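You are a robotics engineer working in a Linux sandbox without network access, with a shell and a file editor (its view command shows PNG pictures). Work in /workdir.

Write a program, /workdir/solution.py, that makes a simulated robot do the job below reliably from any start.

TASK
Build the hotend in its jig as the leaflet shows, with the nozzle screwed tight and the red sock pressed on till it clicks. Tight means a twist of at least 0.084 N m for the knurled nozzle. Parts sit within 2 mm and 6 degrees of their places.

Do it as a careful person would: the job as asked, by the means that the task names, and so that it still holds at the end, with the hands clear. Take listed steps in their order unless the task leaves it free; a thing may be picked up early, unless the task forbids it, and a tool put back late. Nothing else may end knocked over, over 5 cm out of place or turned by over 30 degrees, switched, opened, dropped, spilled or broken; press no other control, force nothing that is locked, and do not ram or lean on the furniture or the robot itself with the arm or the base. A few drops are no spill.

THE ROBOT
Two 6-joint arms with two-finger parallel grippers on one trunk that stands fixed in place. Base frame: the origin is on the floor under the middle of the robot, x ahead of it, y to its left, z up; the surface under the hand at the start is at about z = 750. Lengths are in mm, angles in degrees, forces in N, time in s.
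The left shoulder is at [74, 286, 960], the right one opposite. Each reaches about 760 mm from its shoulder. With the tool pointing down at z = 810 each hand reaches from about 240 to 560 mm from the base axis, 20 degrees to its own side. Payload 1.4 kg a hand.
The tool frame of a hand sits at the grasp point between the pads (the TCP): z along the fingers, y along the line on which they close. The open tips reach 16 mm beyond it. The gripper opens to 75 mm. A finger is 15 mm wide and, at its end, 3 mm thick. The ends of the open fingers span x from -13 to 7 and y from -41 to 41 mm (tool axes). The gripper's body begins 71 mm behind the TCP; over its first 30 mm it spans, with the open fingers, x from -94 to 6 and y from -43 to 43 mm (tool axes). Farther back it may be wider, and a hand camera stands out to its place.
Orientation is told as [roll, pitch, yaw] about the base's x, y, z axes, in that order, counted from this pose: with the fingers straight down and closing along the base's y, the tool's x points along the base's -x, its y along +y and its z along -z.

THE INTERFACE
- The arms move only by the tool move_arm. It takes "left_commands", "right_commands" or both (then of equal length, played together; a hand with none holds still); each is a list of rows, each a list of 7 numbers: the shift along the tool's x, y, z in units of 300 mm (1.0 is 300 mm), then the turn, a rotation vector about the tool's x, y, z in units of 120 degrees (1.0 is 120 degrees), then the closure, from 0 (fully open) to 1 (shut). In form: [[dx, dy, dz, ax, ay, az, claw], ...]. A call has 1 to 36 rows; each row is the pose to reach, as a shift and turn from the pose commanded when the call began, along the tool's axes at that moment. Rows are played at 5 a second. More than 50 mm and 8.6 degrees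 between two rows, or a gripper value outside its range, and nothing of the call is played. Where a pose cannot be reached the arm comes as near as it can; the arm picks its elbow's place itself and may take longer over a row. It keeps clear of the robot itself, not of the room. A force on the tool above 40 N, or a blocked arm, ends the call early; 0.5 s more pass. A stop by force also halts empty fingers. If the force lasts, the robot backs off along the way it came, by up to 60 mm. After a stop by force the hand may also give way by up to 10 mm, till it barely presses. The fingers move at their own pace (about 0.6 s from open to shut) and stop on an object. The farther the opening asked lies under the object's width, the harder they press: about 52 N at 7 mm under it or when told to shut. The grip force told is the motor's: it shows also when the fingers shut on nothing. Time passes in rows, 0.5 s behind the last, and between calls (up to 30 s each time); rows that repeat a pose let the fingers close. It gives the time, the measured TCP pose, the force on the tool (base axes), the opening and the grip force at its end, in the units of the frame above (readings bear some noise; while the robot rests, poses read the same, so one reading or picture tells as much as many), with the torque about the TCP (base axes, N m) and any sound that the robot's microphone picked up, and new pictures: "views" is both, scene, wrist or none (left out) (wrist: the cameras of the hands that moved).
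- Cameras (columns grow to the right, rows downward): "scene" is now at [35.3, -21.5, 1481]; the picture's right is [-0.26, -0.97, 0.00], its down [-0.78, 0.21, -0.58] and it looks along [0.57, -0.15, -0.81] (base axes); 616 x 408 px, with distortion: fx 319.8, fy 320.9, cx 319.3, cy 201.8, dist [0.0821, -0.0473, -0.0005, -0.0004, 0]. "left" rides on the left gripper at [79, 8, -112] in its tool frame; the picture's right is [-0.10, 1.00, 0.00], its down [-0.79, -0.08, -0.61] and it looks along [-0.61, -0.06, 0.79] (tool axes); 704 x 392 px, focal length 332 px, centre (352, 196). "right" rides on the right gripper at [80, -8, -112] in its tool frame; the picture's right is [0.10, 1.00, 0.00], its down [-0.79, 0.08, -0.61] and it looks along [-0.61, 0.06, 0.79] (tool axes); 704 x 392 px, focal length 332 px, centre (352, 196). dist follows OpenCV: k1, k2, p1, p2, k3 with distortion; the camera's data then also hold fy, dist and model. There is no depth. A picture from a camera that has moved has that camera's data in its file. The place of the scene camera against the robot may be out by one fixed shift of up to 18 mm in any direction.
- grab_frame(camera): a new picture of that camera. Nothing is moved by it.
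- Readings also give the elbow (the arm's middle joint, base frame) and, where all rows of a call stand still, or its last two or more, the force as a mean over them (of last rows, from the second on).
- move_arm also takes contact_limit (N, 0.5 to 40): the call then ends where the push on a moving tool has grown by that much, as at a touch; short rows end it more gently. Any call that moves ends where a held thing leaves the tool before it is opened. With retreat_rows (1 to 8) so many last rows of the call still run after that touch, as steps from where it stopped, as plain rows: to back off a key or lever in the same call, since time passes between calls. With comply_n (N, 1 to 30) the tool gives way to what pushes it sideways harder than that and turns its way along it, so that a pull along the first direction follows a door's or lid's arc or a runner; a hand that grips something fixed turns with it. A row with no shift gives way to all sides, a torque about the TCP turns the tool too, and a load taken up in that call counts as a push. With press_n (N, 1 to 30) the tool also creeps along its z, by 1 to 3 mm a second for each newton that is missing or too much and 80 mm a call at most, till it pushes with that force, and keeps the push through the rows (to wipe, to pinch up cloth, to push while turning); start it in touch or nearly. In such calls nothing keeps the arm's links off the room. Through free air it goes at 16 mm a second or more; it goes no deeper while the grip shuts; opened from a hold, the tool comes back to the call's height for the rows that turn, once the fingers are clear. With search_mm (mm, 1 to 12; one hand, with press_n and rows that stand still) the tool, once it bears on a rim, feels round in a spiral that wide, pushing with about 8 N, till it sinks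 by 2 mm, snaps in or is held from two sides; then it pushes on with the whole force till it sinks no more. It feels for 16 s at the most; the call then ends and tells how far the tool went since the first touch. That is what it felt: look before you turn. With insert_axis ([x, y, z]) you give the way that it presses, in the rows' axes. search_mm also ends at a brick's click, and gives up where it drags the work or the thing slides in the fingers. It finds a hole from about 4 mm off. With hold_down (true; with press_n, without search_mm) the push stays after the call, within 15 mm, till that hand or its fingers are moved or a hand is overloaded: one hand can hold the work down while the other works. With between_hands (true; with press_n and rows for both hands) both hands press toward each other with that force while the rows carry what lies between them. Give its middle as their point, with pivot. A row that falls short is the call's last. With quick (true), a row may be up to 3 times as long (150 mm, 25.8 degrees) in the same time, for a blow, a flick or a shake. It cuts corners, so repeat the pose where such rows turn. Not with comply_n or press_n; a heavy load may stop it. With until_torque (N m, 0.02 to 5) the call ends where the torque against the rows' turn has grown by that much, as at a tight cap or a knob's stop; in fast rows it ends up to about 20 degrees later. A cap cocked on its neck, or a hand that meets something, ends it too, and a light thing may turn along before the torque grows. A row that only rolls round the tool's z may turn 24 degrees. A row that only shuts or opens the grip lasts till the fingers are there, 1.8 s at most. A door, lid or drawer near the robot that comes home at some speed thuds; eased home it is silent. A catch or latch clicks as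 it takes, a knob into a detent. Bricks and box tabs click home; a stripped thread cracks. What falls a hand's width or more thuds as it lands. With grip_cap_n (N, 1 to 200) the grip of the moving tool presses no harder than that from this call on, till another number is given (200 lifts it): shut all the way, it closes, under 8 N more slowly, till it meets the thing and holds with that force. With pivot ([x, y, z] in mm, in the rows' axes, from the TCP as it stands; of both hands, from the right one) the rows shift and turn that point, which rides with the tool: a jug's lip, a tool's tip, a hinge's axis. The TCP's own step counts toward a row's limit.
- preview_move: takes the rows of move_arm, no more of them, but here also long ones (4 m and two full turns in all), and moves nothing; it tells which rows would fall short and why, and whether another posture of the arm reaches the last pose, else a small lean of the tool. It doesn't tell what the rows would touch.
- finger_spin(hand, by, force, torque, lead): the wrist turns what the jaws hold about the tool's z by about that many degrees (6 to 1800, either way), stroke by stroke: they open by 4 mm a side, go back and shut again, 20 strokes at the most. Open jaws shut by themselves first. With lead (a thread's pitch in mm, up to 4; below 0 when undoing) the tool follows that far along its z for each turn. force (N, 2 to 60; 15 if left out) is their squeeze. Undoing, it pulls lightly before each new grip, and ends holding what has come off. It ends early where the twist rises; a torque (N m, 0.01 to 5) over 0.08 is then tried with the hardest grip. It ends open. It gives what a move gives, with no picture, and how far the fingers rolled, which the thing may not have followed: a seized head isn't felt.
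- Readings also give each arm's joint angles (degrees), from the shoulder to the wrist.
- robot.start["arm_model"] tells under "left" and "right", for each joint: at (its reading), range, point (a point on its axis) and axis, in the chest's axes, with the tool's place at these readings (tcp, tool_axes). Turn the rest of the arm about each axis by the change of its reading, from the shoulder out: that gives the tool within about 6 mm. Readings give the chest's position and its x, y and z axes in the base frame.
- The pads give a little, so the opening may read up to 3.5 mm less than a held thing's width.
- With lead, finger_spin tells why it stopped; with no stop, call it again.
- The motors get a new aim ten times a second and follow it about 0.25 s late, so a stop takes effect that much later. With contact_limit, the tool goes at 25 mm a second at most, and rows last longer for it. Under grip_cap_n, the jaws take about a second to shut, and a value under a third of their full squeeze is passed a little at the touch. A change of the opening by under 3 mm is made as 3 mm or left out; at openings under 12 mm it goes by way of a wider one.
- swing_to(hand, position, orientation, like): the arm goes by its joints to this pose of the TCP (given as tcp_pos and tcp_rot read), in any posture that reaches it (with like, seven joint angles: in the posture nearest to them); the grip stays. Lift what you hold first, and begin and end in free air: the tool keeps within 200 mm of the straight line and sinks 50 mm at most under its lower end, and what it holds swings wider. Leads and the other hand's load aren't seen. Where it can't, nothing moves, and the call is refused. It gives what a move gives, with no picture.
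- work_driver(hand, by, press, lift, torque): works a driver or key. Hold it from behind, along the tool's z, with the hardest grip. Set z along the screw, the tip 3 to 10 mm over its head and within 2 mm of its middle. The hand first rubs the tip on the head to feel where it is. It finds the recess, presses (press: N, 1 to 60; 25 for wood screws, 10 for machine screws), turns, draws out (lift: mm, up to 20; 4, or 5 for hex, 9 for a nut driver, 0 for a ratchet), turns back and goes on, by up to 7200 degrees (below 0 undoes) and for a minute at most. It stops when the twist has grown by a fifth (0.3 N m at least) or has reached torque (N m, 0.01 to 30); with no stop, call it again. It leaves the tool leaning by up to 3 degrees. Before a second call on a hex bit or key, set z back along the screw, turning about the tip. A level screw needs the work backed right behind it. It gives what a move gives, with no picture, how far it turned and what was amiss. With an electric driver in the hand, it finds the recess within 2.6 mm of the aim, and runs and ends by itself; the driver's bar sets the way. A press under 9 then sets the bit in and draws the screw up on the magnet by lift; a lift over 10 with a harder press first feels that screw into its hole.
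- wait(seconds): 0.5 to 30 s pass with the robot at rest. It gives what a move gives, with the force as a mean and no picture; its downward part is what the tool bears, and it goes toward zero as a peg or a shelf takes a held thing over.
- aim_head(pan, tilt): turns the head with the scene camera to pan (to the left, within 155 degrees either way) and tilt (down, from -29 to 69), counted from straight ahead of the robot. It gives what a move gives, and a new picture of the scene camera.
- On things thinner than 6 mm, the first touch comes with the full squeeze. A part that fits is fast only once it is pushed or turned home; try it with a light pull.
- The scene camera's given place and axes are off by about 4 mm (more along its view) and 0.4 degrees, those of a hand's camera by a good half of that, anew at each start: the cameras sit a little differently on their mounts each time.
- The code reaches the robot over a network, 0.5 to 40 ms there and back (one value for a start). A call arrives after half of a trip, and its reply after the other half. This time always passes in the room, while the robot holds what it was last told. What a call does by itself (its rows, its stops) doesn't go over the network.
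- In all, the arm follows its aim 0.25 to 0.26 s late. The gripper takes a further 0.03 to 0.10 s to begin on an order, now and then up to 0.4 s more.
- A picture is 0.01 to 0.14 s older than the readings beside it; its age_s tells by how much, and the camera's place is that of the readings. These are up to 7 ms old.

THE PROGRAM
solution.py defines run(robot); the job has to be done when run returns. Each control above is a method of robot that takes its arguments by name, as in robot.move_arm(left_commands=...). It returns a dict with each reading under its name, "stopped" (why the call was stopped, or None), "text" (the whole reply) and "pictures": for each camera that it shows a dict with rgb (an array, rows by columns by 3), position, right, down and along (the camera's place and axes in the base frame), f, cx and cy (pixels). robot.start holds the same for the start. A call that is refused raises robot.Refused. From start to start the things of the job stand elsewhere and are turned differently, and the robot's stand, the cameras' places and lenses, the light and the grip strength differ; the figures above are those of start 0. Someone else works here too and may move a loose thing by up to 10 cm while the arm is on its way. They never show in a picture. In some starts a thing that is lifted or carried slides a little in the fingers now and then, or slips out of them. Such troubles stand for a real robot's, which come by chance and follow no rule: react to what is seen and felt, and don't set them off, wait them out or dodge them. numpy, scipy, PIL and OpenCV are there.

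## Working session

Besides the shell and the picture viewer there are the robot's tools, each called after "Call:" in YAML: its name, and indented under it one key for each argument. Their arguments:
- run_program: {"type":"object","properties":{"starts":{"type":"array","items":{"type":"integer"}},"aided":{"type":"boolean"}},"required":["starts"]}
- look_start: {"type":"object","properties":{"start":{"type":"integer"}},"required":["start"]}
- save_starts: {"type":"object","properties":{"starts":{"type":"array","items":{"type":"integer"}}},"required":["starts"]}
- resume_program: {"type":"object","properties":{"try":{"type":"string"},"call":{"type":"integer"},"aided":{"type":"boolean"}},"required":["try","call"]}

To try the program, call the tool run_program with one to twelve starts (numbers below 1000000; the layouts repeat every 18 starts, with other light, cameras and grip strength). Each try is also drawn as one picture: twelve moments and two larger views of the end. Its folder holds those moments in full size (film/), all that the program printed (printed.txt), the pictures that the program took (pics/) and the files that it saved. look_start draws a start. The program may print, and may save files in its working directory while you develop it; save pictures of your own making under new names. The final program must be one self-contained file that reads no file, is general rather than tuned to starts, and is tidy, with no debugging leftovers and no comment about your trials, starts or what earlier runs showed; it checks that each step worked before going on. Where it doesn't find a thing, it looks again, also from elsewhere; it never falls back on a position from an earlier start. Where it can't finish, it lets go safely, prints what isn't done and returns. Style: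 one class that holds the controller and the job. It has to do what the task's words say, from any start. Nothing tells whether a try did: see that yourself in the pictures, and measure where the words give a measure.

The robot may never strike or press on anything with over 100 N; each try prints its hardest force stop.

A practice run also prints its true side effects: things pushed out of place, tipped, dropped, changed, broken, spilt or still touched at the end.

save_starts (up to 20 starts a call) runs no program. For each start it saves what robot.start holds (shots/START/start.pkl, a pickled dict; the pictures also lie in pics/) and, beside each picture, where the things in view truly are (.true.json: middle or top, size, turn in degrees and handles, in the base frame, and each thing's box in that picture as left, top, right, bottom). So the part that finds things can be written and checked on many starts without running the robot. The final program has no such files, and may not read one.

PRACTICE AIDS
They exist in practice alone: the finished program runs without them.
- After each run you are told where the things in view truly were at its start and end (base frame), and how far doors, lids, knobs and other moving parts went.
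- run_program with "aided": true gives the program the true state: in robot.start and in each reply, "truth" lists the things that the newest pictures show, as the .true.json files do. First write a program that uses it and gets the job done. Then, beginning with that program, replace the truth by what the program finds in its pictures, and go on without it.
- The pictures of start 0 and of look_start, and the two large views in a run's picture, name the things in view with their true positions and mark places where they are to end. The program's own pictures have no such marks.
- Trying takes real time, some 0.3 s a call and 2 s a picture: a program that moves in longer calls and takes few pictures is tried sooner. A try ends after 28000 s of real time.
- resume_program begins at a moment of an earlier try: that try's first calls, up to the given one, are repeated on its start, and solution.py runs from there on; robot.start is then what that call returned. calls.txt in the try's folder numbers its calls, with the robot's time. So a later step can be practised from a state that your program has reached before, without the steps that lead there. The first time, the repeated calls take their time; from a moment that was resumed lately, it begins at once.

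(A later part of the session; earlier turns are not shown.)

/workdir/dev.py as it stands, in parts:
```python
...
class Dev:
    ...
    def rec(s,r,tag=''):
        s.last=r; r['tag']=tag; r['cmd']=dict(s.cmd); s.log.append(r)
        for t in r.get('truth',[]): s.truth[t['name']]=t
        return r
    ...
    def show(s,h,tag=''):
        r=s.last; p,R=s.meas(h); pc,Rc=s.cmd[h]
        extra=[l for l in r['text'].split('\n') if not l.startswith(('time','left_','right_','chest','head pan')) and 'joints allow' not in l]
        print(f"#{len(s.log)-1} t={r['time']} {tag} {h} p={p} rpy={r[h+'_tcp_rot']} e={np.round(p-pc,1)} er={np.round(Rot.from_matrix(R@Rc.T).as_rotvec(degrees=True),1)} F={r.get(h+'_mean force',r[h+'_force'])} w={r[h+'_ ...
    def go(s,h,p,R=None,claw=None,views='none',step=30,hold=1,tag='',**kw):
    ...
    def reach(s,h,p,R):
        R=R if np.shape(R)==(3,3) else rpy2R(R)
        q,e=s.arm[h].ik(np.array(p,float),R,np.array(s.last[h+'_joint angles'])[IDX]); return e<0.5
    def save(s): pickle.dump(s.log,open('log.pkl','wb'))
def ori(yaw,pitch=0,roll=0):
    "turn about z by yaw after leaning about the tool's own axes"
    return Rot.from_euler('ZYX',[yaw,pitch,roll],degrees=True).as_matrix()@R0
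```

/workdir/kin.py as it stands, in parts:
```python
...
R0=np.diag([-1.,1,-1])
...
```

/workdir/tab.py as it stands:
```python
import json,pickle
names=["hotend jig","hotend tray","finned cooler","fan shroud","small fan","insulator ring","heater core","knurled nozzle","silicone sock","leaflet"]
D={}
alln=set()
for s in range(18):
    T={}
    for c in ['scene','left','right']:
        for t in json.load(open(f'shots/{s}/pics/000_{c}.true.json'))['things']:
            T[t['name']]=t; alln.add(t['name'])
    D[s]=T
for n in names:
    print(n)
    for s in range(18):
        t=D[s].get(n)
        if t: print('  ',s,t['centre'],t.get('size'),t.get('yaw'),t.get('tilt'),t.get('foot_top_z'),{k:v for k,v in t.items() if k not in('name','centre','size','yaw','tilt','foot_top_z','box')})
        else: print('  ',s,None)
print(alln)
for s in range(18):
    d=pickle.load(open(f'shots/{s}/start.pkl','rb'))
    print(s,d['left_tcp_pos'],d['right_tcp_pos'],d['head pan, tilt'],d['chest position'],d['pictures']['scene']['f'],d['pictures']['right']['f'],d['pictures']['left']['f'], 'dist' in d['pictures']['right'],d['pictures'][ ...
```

View /workdir/v/a.png

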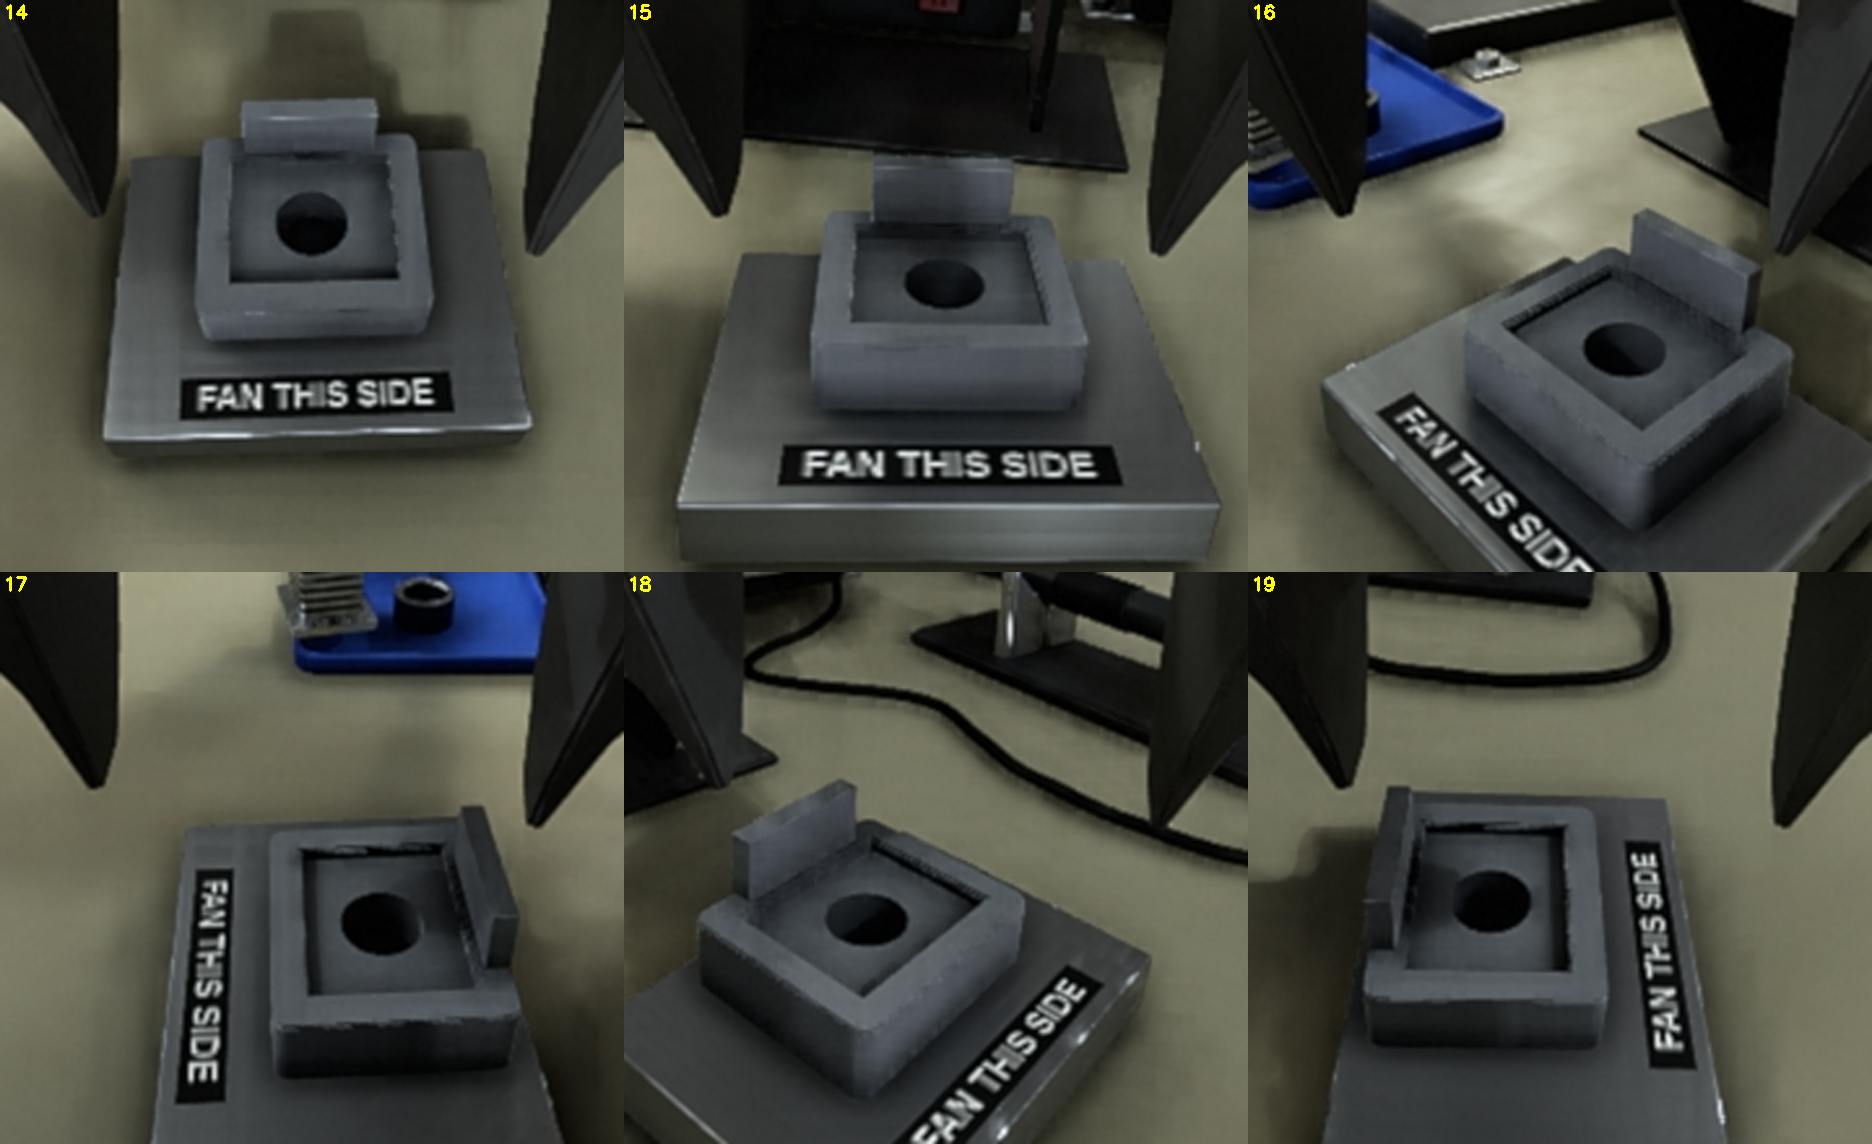

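View /workdir/v/b.png

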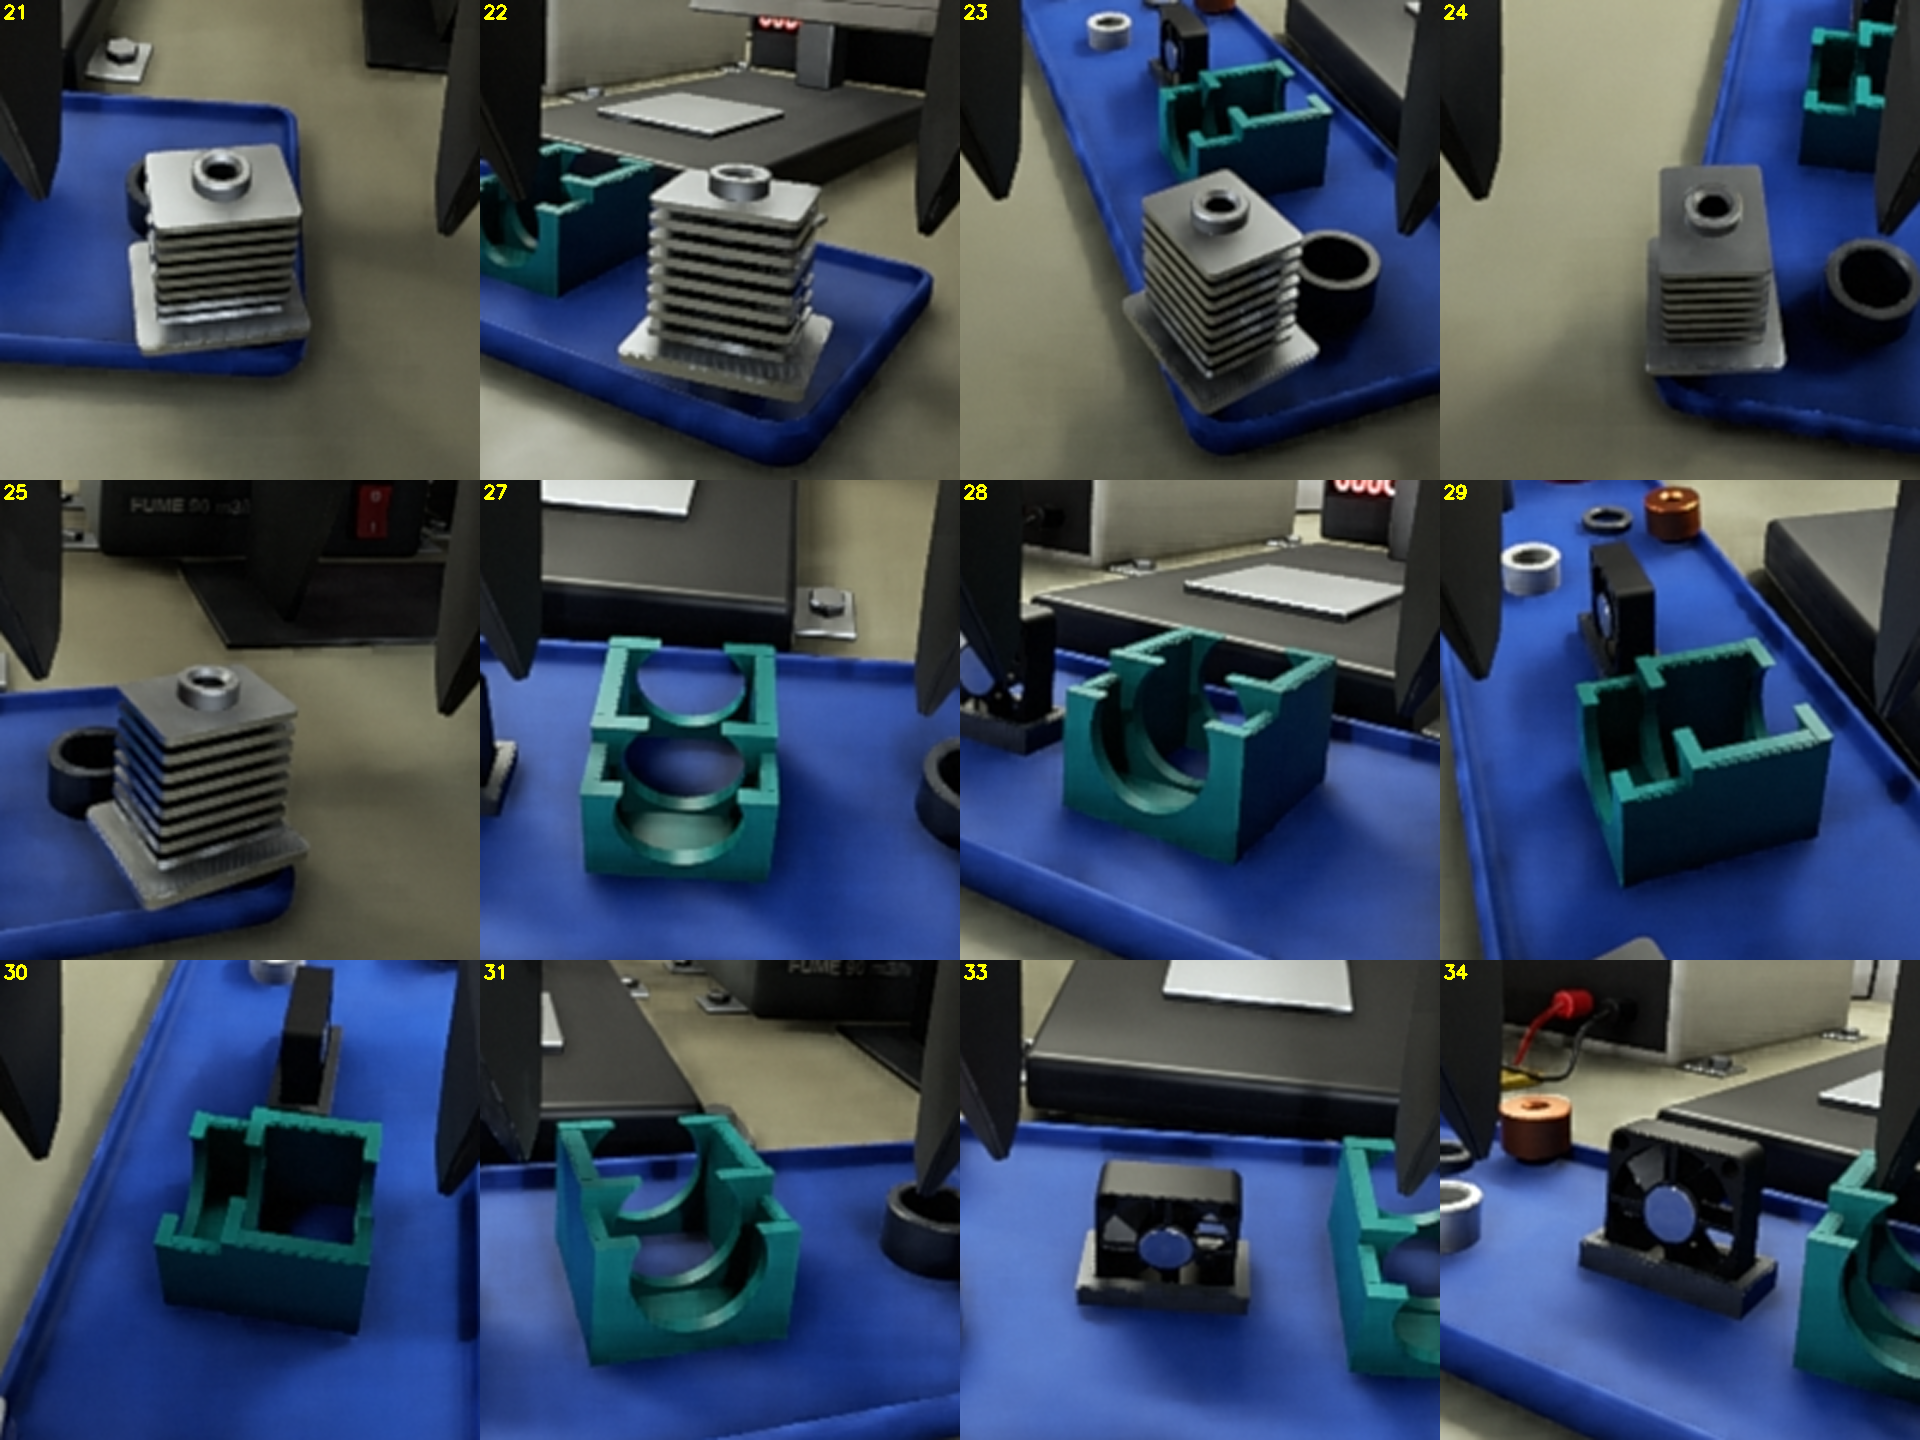

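View /workdir/v/c.png

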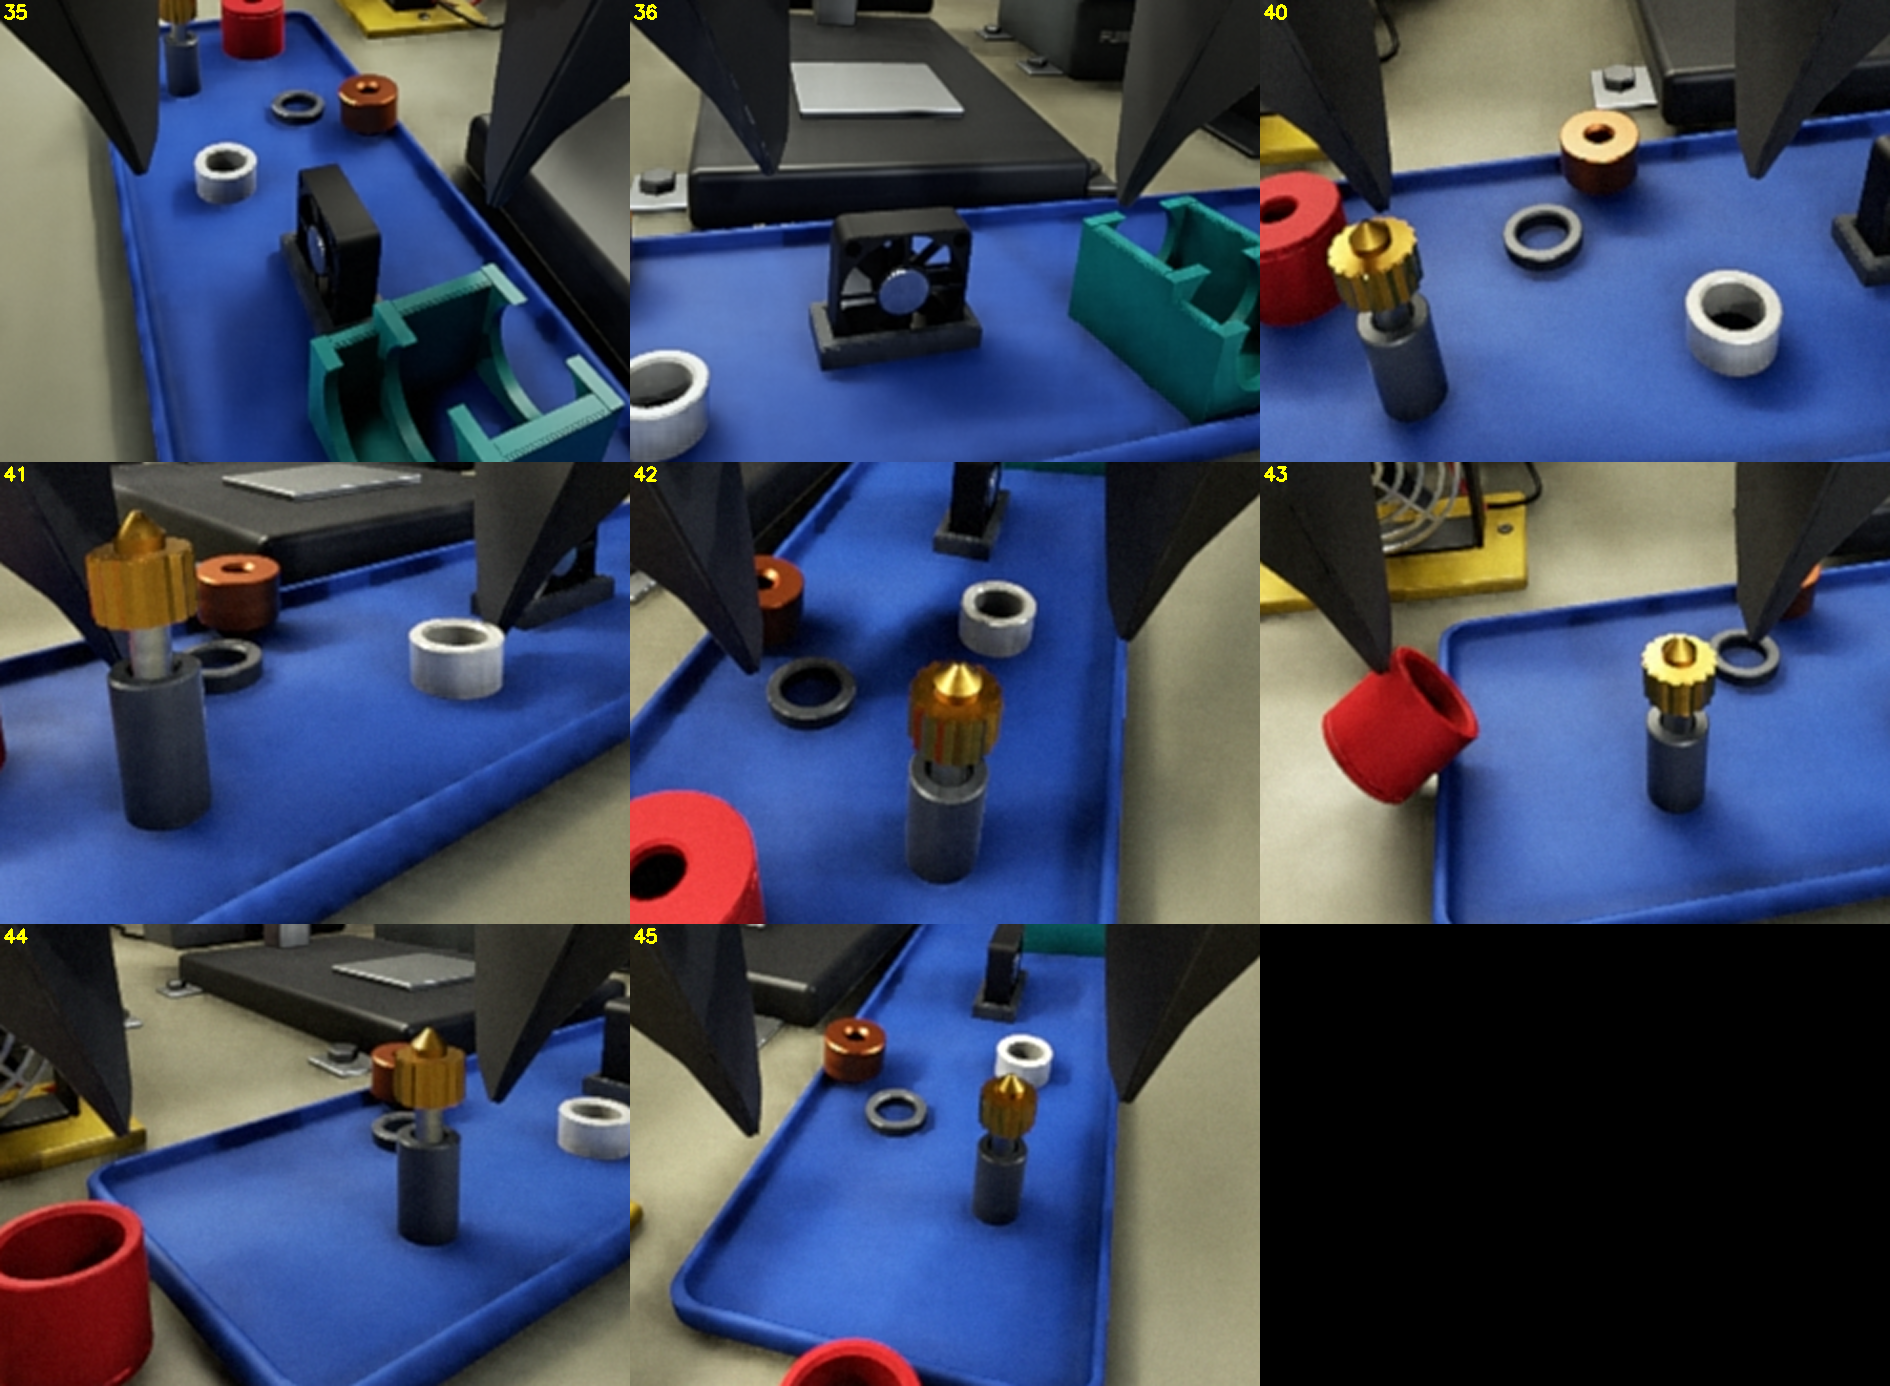

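```bash
cd /workdir
cat > solution.py <<'E'
import sys,time; sys.path.insert(0,'/workdir')
from dev import *
def run(robot):
    d=Dev(robot); rng=np.random.default_rng(1); t0=time.time()
    for h,y in(('left',300),('right',-300)):
        r=robot.swing_to(hand=h,position=[330,y,950],orientation=[0,0,0]); d.cmd[h]=(np.array([330.,y,950]),R0); d.rec(r,'swing'); d.show(h)
    J=np.array(d.truth['hotend jig']['centre']); T=np.array(d.truth['hotend tray']['centre'])
    h='right'
    d.go(h,J+[-30,0,90],ori(15,-5),hold=2)
    p0,Rr=d.cmd[h]
    for ax in range(3):
        for k in list(range(1,8))+list(range(6,-8,-1))+list(range(-6,1)):
            d.go(h,p0+np.eye(3)[ax]*k*2,hold=1,tag='fine')
    print('real',time.time()-t0)
    for h,C,n in(('right',J,26),('left',T+[0,60,0],16)):
        base=np.array([60,-300 if h=='right' else 300])
        k=0
        while k<n:
            az=np.degrees(np.arctan2(C[1]-base[1],C[0]-base[0]))
            R=ori(az+rng.uniform(-95,95),rng.uniform(-45,10),rng.uniform(-10,10))
            look=R@np.array([-0.5,0,0.866]); cam=C+rng.uniform(-25,25,3)*[1,1,0]-look*rng.uniform(190,300)
            p=cam-R@np.array([80,0,-112])
            if p[2]<855 or cam[2]<870 or (p+R@[-94,0,-71])[0]>C[0]+70 or not d.reach(h,p,R): continue
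            d.go(h,p,R,views='wrist',hold=2,tag='cal',claw=float(rng.choice([0,0,0.3,0.6,0.8,1]))); k+=1
        d.go(h,[330,base[1],950],R0)
    print('real',time.time()-t0)
    d.save()
E
```

```text
(no output)
```

Call:
run_program:
  starts: [2,5,14]
  aided: true

```text
start 2: the program ran to its end; ended at 228 s after 131 calls; force stops 0; side effects: none; picture: runs/005_start2/film.png
truly, at the start (base frame, mm): hotend jig middle [445.0, -193.0, 772.0], turned 167.0 degrees; finned cooler middle [479.0, -70.0, 779.0], turned -90.0 degrees; fan shroud middle [462.0, -1.0, 767.0], turned 83.0 degrees; small fan middle [479.0, 50.0, 769.0], turned -90.0 degrees; insulator ring middle [463.0, 100.0, 759.0], turned -90.0 degrees; heater core middle [441.0, 178.0, 762.0], turned -13.0 degrees; knurled nozzle middle [528.0, 102.0, 762.0], turned 179.0 degrees; silicone sock middle [493.0, 176.0, 765.0], turned 82.0 degrees; rough bracket middle [470.0, 520.0, 771.0], turned -90.0 degrees; pasted board middle [475.0, 400.0, 756.0], turned -86.0 degrees; battery cell middle [470.0, 325.0, 759.0], turned 0.0 degrees; reflow hot plate start button middle [502.0, 575.0, 778.0], slid to -0.0 (shut 0.0, open 3.0); battery cell middle [460.0, 290.0, 759.0], turned 0.0 degrees; leaflet middle [626.0, -215.0, 919.0], turned -90.0 degrees; cell charger test button middle [580.0, 440.0, 775.0], slid to -0.0 (shut 0.0, open 3.0); hotend tray middle [479.0, 55.0, 763.0], turned -90.0 degrees
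truly, at the end (base frame, mm): hotend jig middle [445.0, -193.0, 772.0], turned 167.0 degrees; finned cooler middle [479.0, -70.0, 779.0], turned -90.0 degrees; fan shroud middle [462.0, -1.0, 767.0], turned 83.0 degrees; small fan middle [479.0, 50.0, 769.0], turned -90.0 degrees; insulator ring middle [463.0, 100.0, 759.0], turned -90.0 degrees; heater core middle [441.0, 178.0, 762.0], turned -13.0 degrees; knurled nozzle middle [528.0, 102.0, 762.0], turned 179.0 degrees; silicone sock middle [493.0, 176.0, 765.0], turned 82.0 degrees; battery cell middle [460.0, 290.0, 759.0], turned 0.0 degrees; battery cell middle [470.0, 325.0, 759.0], turned 0.0 degrees; pasted board middle [475.0, 400.0, 756.0], turned -86.0 degrees; test fan middle [569.0, 240.0, 792.0], turned to 0.0 degrees (shut 0.0, open 360.0); soldering iron middle [575.0, -440.0, 789.0], turned -90.0 degrees; soldering iron cord middle [556.0, -378.0, 756.0]; leaflet middle [626.0, -215.0, 919.0], turned -90.0 degrees; iron rest middle [550.0, -440.0, 774.0], turned -90.0 degrees
truly, parts that move: reflow hot plate start button slides from 0 (shut) to 3 (open) mm: -0 at the start, -0 to -0 on the way, -0 at the end; cell charger test button slides from 0 (shut) to 3 (open) mm: -0 at the start, -0 to -0 on the way, -0 at the end; test fan turns from 0 (shut) to 360 (open) degrees: 0 at the start, 0 to 0 on the way, 0 at the end; bench power supply volts dial turns from 0 (shut) to 180 (open) degrees: 0 at the start, 0 to 0 on the way, 0 at the end; insert press knob slides from 0 (shut) to 75 (open) mm: -0 at the start, -0 to -0 on the way, -0 at the end; bench power supply output button slides from 0 (shut) to 3 (open) mm: -0 at the start, -0 to -0 on the way, -0 at the end; bench power supply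 power switch turns from -7 (shut) to 7 (open) degrees: -7 at the start, -7 to -7 on the way, -7 at the end
5 -0.  -0.3] F=[0.13, 0.53, 2.14] w=14.7 g=0.2 stop=None
#116 t=185.7 cal left p=[469.3 150.6 887.9] rpy=[4.1, -1.5, -93.0] e=[-1.4 -0.3  2.7] er=[-0.1 -0.6  0.1] F=[-6.14, 2.68, -0.74] w=0.0 g=40.2 stop=None
#117 t=187.9 cal left p=[457.9 176.5 881.2] rpy=[-3.0, -5.6, -57.2] e=[-0.5 -0.6  2. ] er=[ 0.3 -0.5 -0.4] F=[-4.53, 1.61, -0.27] w=30.0 g=0.1 stop=None
#118 t=190.4 cal left p=[400.  119.2 859.8] rpy=[-1.6, -16.8, -5.7] e=[ 0.2  1.  -2.8] er=[ 0.2  0.7 -0.5] F=[5.36, -2.19, -0.13] w=52.1 g=0.1 stop=None
#119 t=193.4 cal left p=[470.2  80.3 897.1] rpy=[3.9, 4.0, 58.1] e=[-1.   0.3  2.5] er=[ 0.3 -0.7 -0.7] F=[-9.4, 3.16, -1.86] w=75.0 g=0.1 stop=None
#120 t=195.8 cal left p=[379.8  71.2 867.3] rpy=[6.1, -17.5, 19.3] e=[-0.3  0.1 -3.4] er=[0.  0.9 0.4] F=[4.72, -4.16, 0.32] w=30.0 g=0.1 stop=None
#121 t=199.8 cal left p=[443.2 213.7 864. ] rpy=[-1.6, -25.2, -77.3] e=[-1.4  1.1  1.3] er=[ 0.6 -0.5  0.3] F=[-5.99, -0.24, -0.71] w=0.0 g=39.6 stop=None
#122 t=201.3 cal left p=[499.8 227.9 861.5] rpy=[-8.1, -25.4, -88.1] e=[-2.5  0.5  3.2] er=[ 0.5 -0.2 -0.1] F=[-7.99, -0.63, -1.09] w=75.0 g=0.0 stop=None
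#123 t=204.1 cal left p=[461.2 164.2 876.5] rpy=[-5.5, -1.0, -35.9] e=[-0.1  0.3  1.8] er=[-0.4 -0.2  0. ] F=[-9.72, 3.44, -1.68] w=0.0 g=40.1 stop=None
#124 t=207.5 cal left p=[454.5  99.7 881. ] rpy=[-0.2, 3.4, 46.4] e=[ 0.4  0.6 -4.8] er=[-0.1  0.9 -0.3] F=[5.32, -1.26, 0.04] w=14.9 g=0.2 stop=None
#125 t=210.0 cal left p=[413.8 144.8 854.8] rpy=[-7.8, -12.5, -0.1] e=[-0.5  0.7 -2.7] er=[0.7 0.5 0.2] F=[5.8, -2.57, -0.03] w=14.9 g=0.1 stop=None
#126 t=213.4 cal left p=[464.8 172.1 882.9] rpy=[9.4, 4.5, -81.5] e=[-0.3  0.6  1.4] er=[-0.7 -0.1  0.5] F=[-3.63, 2.81, -0.49] w=14.9 g=0.1 stop=None
#127 t=215.7 cal left p=[365.6 158.3 869.8] rpy=[8.7, -19.7, -42.8] e=[ 2.1  1.9 -0.1] er=[ 0.5  0.3 -0.1] F=[4.21, -1.46, 0.28] w=0.0 g=40.5 stop=None
#128 t=218.9 cal left p=[432.7 110.  891.8] rpy=[-9.8, 7.9, 21.4] e=[-0.8  0.4  1.2] er=[ 0.2 -0.5 -0.7] F=[-8.04, 1.76, -1.41] w=74.8 g=0.0 stop=None
#129 t=223.2 cal left p=[451.4 186.4 875.5] rpy=[2.4, -8.0, -93.9] e=[-1.3 -2.9 -3. ] er=[0.  0.7 0. ] F=[5.39, -2.04, 0.07] w=52.7 g=0.1 stop=None
#130 t=225.0 cal left p=[468.1 248.5 859.9] rpy=[-6.8, -26.4, -77.6] e=[-1.   1.   2.2] er=[ 0.6 -0.5  0.2] F=[-7.32, -0.59, -0.69] w=14.7 g=0.0 stop=None
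#131 t=228.2  left p=[333.8 298.  949.1] rpy=[-0.3, -0.1, -0.8] e=[ 3.8 -2.  -0.9] er=[-0.3 -0.1 -0.8] F=[3.2, -0.1, 0.3] w=14.7 g=0.2 stop=None
real 373.41383719444275

start 5: the program ran to its end; ended at 222 s after 131 calls; force stops 0; side effects: none; picture: runs/005_start5/film.png
truly, at the start (base frame, mm): hotend jig middle [438.0, -274.0, 772.0], turned 163.0 degrees; finned cooler middle [435.0, -174.0, 779.0], turned -89.0 degrees; fan shroud middle [433.0, -111.0, 767.0], turned -89.0 degrees; small fan middle [432.0, -54.0, 769.0], turned -89.0 degrees; insulator ring middle [414.0, -5.0, 759.0], turned -89.0 degrees; heater core middle [465.0, 30.0, 762.0], turned -166.0 degrees; knurled nozzle middle [479.0, 109.0, 762.0], turned 180.0 degrees; silicone sock middle [444.0, 87.0, 765.0], turned -89.0 degrees; rough bracket middle [420.0, 420.0, 771.0], turned -90.0 degrees; reflow hot plate start button middle [452.0, 475.0, 778.0], slid to -0.0 (shut 0.0, open 3.0); leaflet middle [576.0, -315.0, 919.0], turned -90.0 degrees; pasted board middle [425.0, 300.0, 756.0], turned -86.0 degrees; battery cell middle [420.0, 225.0, 759.0], turned 0.0 degrees; cell charger test button middle [530.0, 340.0, 775.0], slid to -0.0 (shut 0.0, open 3.0); battery cell middle [410.0, 190.0, 759.0], turned 0.0 degrees; hotend tray middle [432.0, -49.0, 763.0], turned -89.0 degrees
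truly, at the end (base frame, mm): hotend jig middle [438.0, -274.0, 772.0], turned 163.0 degrees; finned cooler middle [435.0, -174.0, 779.0], turned -89.0 degrees; fan shroud middle [433.0, -111.0, 767.0], turned -89.0 degrees; small fan middle [432.0, -54.0, 769.0], turned -89.0 degrees; insulator ring middle [414.0, -5.0, 759.0], turned -89.0 degrees; heater core middle [465.0, 30.0, 762.0], turned -166.0 degrees; knurled nozzle middle [479.0, 109.0, 762.0], turned 180.0 degrees; silicone sock middle [444.0, 87.0, 765.0], turned -89.0 degrees; pasted board middle [425.0, 300.0, 756.0], turned -86.0 degrees; battery cell middle [420.0, 225.0, 759.0], turned 0.0 degrees; battery cell middle [410.0, 190.0, 759.0], turned 0.0 degrees; rough bracket middle [420.0, 420.0, 771.0], turned -90.0 degrees; leaflet middle [576.0, -315.0, 919.0], turned -90.0 degrees; test fan middle [519.0, 140.0, 792.0], turned to 0.0 degrees (shut 0.0, open 360.0); soldering iron cord middle [506.0, -478.0, 756.0]; bench power supply volts dial middle [599.0, 172.0, 825.0], turned to 0.0 degrees (shut 0.0, open 180.0)
truly, parts that move: reflow hot plate start button slides from 0 (shut) to 3 (open) mm: -0 at the start, -0 to -0 on the way, -0 at the end; cell charger test button slides from 0 (shut) to 3 (open) mm: -0 at the start, -0 to -0 on the way, -0 at the end; test fan turns from 0 (shut) to 360 (open) degrees: 0 at the start, 0 to 0 on the way, 0 at the end; insert press knob slides from 0 (shut) to 75 (open) mm: -0 at the start, -0 to -0 on the way, -0 at the end; bench power supply output button slides from 0 (shut) to 3 (open) mm: -0 at the start, -0 to -0 on the way, -0 at the end; bench power supply volts dial turns from 0 (shut) to 180 (open) degrees: 0 at the start, 0 to 0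 on the way, 0 at the end; bench power supply power switch turns from -7 (shut) to 7 (open) degrees: -7 at the start, -7 to -7 on the way, -7 at the end
3  0.1  0. ] F=[-0.78, 1.36, 0.46] w=15.4 g=0.1 stop=None
#116 t=187.1 cal left p=[436.9  47.4 888.8] rpy=[4.1, -1.6, -106.8] e=[-1.4  1.2  3.6] er=[-0.3 -0.5  0.3] F=[-7.04, 4.85, -1.51] w=0.0 g=37.5 stop=None
#117 t=189.3 cal left p=[427.1  76.5 880.3] rpy=[-3.3, -5.6, -71.4] e=[ 0.2 -2.1  1.1] er=[ 0.1 -0.3 -0.6] F=[4.6, -3.0, 1.51] w=29.9 g=0.1 stop=None
#118 t=191.9 cal left p=[357.6  35.4 858.7] rpy=[-1.7, -16.9, -19.5] e=[-0.6  0.1 -3.9] er=[ 0.2  0.6 -0.3] F=[4.5, -3.85, 0.1] w=51.9 g=0.0 stop=None
#119 t=195.1 cal left p=[444.7  74.  878.5] rpy=[6.7, -10.3, -94.4] e=[-1.3 -0.1  2.1] er=[-0.1 -0.3  0.3] F=[-6.76, 3.63, -1.31] w=0.0 g=40.9 stop=None
#120 t=196.9 cal left p=[420.9  50.2 869. ] rpy=[-2.6, 7.0, -76.9] e=[ 1.2 -0.3  2.9] er=[-0.6 -0.3 -0. ] F=[-7.31, 6.8, -1.11] w=74.6 g=0.1 stop=None
#121 t=198.6 cal left p=[395.3  89.9 873. ] rpy=[1.9, -14.5, -65.4] e=[ 0.3 -0.  -1.7] er=[ 0.5  0.4 -0.6] F=[4.91, -3.64, 0.4] w=15.0 g=0.1 stop=None
#122 t=200.2 cal left p=[377.5  74.8 887.7] rpy=[-1.5, -5.4, -48.1] e=[0.9 2.1 1. ] er=[-0.5 -0.3  0. ] F=[-3.3, 3.29, -1.24] w=0.0 g=40.8 stop=None
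#123 t=202.2 cal left p=[397.6  69.1 899.9] rpy=[-5.9, -0.5, -20.3] e=[-0.8 -0.4  2. ] er=[ 0.  -0.6 -0.5] F=[-6.3, 3.51, -1.47] w=74.6 g=0.0 stop=None
#124 t=204.6 cal left p=[337.1 -47.7 872. ] rpy=[-1.3, -22.8, 19.1] e=[-2.4  0.2  2. ] er=[-0.3  0.  -0.5] F=[-3.82, 6.14, -1.28] w=74.6 g=0.2 stop=None
#125 t=206.9 cal left p=[377.3  44.1 867. ] rpy=[0.2, 3.3, -20.7] e=[-0.8 -1.   2.6] er=[-0.1 -0.6  0.2] F=[-6.35, 4.69, -0.73] w=52.6 g=0.1 stop=None
#126 t=209.5 cal left p=[376.1  76.5 859.8] rpy=[9.7, -12.4, -69.1] e=[ 0.1  1.4 -4.1] er=[0.6 0.5 0.6] F=[5.14, -3.51, -0.14] w=74.6 g=0.1 stop=None
#127 t=211.3 cal left p=[439.4  90.1 891.8] rpy=[1.4, -12.3, -92.4] e=[-2.6  0.4  1.2] er=[-0.1 -0.5  0.2] F=[-4.99, 2.51, -0.97] w=0.0 g=41.0 stop=None
#128 t=213.3 cal left p=[423.3  79.6 872.7] rpy=[-7.1, -1.2, -66.8] e=[-0.2  1.2  1.1] er=[-0.7 -0.5 -0.1] F=[-7.13, 4.76, -1.59] w=15.0 g=0.0 stop=None
#129 t=216.6 cal left p=[374.2  13.3 865.7] rpy=[-3.9, 1.1, 16.7] e=[ 0.7  0.9 -3.8] er=[ 0.1  0.6 -0.1] F=[4.92, -3.22, -0.19] w=0.0 g=40.7 stop=None
#130 t=219.4 cal left p=[398.6  61.8 873.1] rpy=[-5.0, 5.2, -41.8] e=[-0.5 -2.8  3.4] er=[-0.4 -0.3  0.2] F=[-9.64, 5.55, -1.69] w=74.8 g=0.1 stop=None
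#131 t=222.0  left p=[332.5 297.6 947.9] rpy=[-0.2, -0.1, -0.1] e=[ 2.5 -2.4 -2.1] er=[-0.2 -0.1 -0.1] F=[3.2, -0.6, 0.5] w=74.8 g=0.0 stop=None
real 381.54973340034485

start 14: the program ran to its end; ended at 226 s after 131 calls; force stops 0; side effects: none; picture: runs/005_start14/film.png
truly, at the start (base frame, mm): hotend jig middle [415.0, -122.0, 772.0], turned -136.0 degrees; finned cooler middle [456.0, 37.0, 778.0], turned 155.0 degrees; fan shroud middle [429.0, 93.0, 767.0], turned -90.0 degrees; small fan middle [429.0, 150.0, 769.0], turned -90.0 degrees; insulator ring middle [413.0, 200.0, 759.0], turned -90.0 degrees; heater core middle [447.0, 235.0, 762.0], turned -90.0 degrees; knurled nozzle middle [485.0, 204.0, 760.0], turned -1.0 degrees; silicone sock middle [445.0, 291.0, 765.0], turned -90.0 degrees; hotend tray middle [429.0, 155.0, 763.0], turned -90.0 degrees; leaflet middle [576.0, -115.0, 919.0], turned -90.0 degrees; battery cell middle [410.0, 390.0, 759.0], turned 0.0 degrees; test fan middle [519.0, 340.0, 792.0], turned to 0.0 degrees (shut 0.0, open 360.0); insert press knob middle [616.0, 130.0, 980.0], slid to -0.0 (shut 0.0, open 75.0); battery cell middle [420.0, 425.0, 759.0], turned 0.0 degrees; bench power supply output button middle [605.0, 298.0, 835.0], slid to -0.0 (shut 0.0, open 3.0); bench power supply volts dial middle [599.0, 372.0, 825.0], turned to 0.0 degrees (shut 0.0, open 180.0)
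truly, at the end (base frame, mm): hotend jig middle [415.0, -122.0, 772.0], turned -136.0 degrees; finned cooler middle [456.0, 37.0, 778.0], turned 155.0 degrees; fan shroud middle [429.0, 93.0, 767.0], turned -90.0 degrees; small fan middle [429.0, 150.0, 769.0], turned -90.0 degrees; insulator ring middle [413.0, 200.0, 759.0], turned -90.0 degrees; heater core middle [447.0, 235.0, 762.0], turned -90.0 degrees; knurled nozzle middle [485.0, 204.0, 760.0], turned -1.0 degrees; silicone sock middle [445.0, 291.0, 765.0], turned -90.0 degrees; battery cell middle [410.0, 390.0, 759.0], turned 0.0 degrees; soldering iron middle [525.0, -340.0, 789.0], turned -90.0 degrees; battery cell middle [420.0, 425.0, 759.0], turned 0.0 degrees; test fan middle [519.0, 340.0, 792.0], turned to 0.0 degrees (shut 0.0, open 360.0); iron rest middle [500.0, -340.0, 774.0], turned -90.0 degrees; hotend tray middle [429.0, 155.0, 763.0], turned -90.0 degrees; soldering iron cord middle [506.0, -278.0, 756.0]; bench power supply output button middle [605.0, 298.0, 835.0], slid to -0.0 (shut 0.0, open 3.0)
truly, parts that move: test fan turns from 0 (shut) to 360 (open) degrees: 0 at the start, 0 to 0 on the way, 0 at the end; insert press knob slides from 0 (shut) to 75 (open) mm: -0 at the start, -0 to -0 on the way, -0 at the end; bench power supply output button slides from 0 (shut) to 3 (open) mm: -0 at the start, -0 to -0 on the way, -0 at the end; bench power supply volts dial turns from 0 (shut) to 180 (open) degrees: 0 at the start, 0 to 0 on the way, 0 at the end; bench power supply power switch turns from -7 (shut) to 7 (open) degrees: -7 at the start, -7 to -7 on the way, -7 at the end
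=[ 0.1  0.8 -0.2] F=[3.39, -0.6, 0.62] w=14.5 g=0.0 stop=None
#116 t=181.7 cal left p=[407.6 248.  886.1] rpy=[4.1, -1.7, -82.3] e=[-1.9 -1.   0.9] er=[-0.2 -0.6 -0.1] F=[-4.62, 0.69, -0.84] w=0.0 g=39.6 stop=None
#117 t=183.8 cal left p=[397.1 269.9 880.4] rpy=[-3.1, -5.5, -46.5] e=[-0.5 -0.4  1.2] er=[ 0.4 -0.3 -0.6] F=[-3.48, -0.16, -0.43] w=30.0 g=0.0 stop=None
#118 t=186.3 cal left p=[349.  203.  861.7] rpy=[-1.4, -16.9, 5.2] e=[-0.1  1.7 -0.9] er=[ 0.2  0.7 -0.4] F=[4.64, -0.49, 0.17] w=52.0 g=0.1 stop=None
#119 t=189.2 cal left p=[428.6 176.6 896.2] rpy=[3.9, 4.2, 68.9] e=[-1.5 -1.1  1.6] er=[ 0.2 -0.5 -0.8] F=[-6.46, 0.69, -1.07] w=75.0 g=0.0 stop=None
#120 t=194.8 cal left p=[410.2 256.6 860.5] rpy=[-0.4, 1.3, -90.8] e=[-0.2 -0.4 -3. ] er=[0.4 0.7 0.1] F=[4.69, -1.79, -0.49] w=30.2 g=0.1 stop=None
#121 t=199.3 cal left p=[341.4 154.2 868.5] rpy=[5.7, -17.9, 29.7] e=[ 1.  -0.5 -2.2] er=[-0.3  0.4 -0.2] F=[1.93, -0.06, -0.51] w=0.0 g=36.6 stop=None
#122 t=203.7 cal left p=[428.8 327.3 860.5] rpy=[-7.9, -25.4, -77.1] e=[-0.9 -0.9  2.2] er=[ 0.6 -0.3  0.2] F=[-5.75, -2.38, -0.32] w=0.0 g=36.8 stop=None
#123 t=206.4 cal left p=[404.5 257.4 876.1] rpy=[-5.4, -1.4, -25.1] e=[-0.3  0.8  1.4] er=[-0.4 -0.7 -0. ] F=[-5.65, 1.3, -0.62] w=0.0 g=37.1 stop=None
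#124 t=209.7 cal left p=[410.1 193.8 882.5] rpy=[-0.2, 3.2, 57.5] e=[-1.   0.5 -3.3] er=[-0.1  0.7 -0.1] F=[4.34, -0.01, 0.04] w=15.0 g=0.1 stop=None
#125 t=212.2 cal left p=[362.2 230.4 855.4] rpy=[-7.9, -12.2, 10.7] e=[-0.3 -0.1 -2.1] er=[0.5 0.9 0.1] F=[4.29, -1.43, -0.41] w=15.0 g=0.2 stop=None
#126 t=215.6 cal left p=[407.8 266.7 882.1] rpy=[9.5, 4.8, -70.4] e=[-0.6  0.5  0.6] er=[-0.4 -0.2  0.8] F=[-2.56, 1.47, -0.17] w=15.0 g=0.1 stop=None
#127 t=217.9 cal left p=[305.3 240.4 869.3] rpy=[8.6, -19.7, -31.9] e=[ 1.2  2.7 -0.6] er=[ 0.4  0.4 -0.1] F=[3.72, -0.16, 0.92] w=0.0 g=39.8 stop=None
#128 t=221.4 cal left p=[388.8 169.9 908.3] rpy=[6.3, 8.0, 50.3] e=[-1.2 -0.1  1.2] er=[ 0.1 -0.6 -0.8] F=[-5.91, 0.97, -1.25] w=75.0 g=0.0 stop=None
#129 t=223.1 cal left p=[384.4 200.9 887.8] rpy=[-9.0, 8.7, 33.2] e=[ 1.2 -0.7 -2.8] er=[0.6 0.7 0.1] F=[4.63, -0.81, 0.56] w=14.8 g=0.1 stop=None
#130 t=224.9 cal left p=[356.  221.3 870. ] rpy=[-10.1, -8.2, 20.4] e=[ 0.7  0.  -1.1] er=[-0.5  0.7  0.4] F=[4.51, -0.02, -0.03] w=52.8 g=0.1 stop=None
#131 t=226.4  left p=[327.7 298.  947.4] rpy=[-0.2, 0.5, -0.1] e=[-2.3 -2.  -2.6] er=[-0.2  0.5 -0.1] F=[-1.8, -1.1, -0.9] w=52.8 g=0.1 stop=None
real 379.65337920188904
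```

```bash
cd /workdir; grep real runs/00[5-7]*/printed.txt; grep -c . runs/00[5-7]*/printed.txt; grep -h "reach\|stop=[^N]" runs/00[5-7]*/printed.txt | cut -c1-300
```

```text
runs/005_start14/printed.txt:real 137.85561323165894
runs/005_start14/printed.txt:real 379.65337920188904
runs/005_start2/printed.txt:real 139.66556334495544
runs/005_start2/printed.txt:real 373.41383719444275
runs/005_start5/printed.txt:real 147.22897815704346
runs/005_start5/printed.txt:real 381.54973340034485
runs/005_start14/printed.txt:133
runs/005_start2/printed.txt:133
runs/005_start5/printed.txt:133
```

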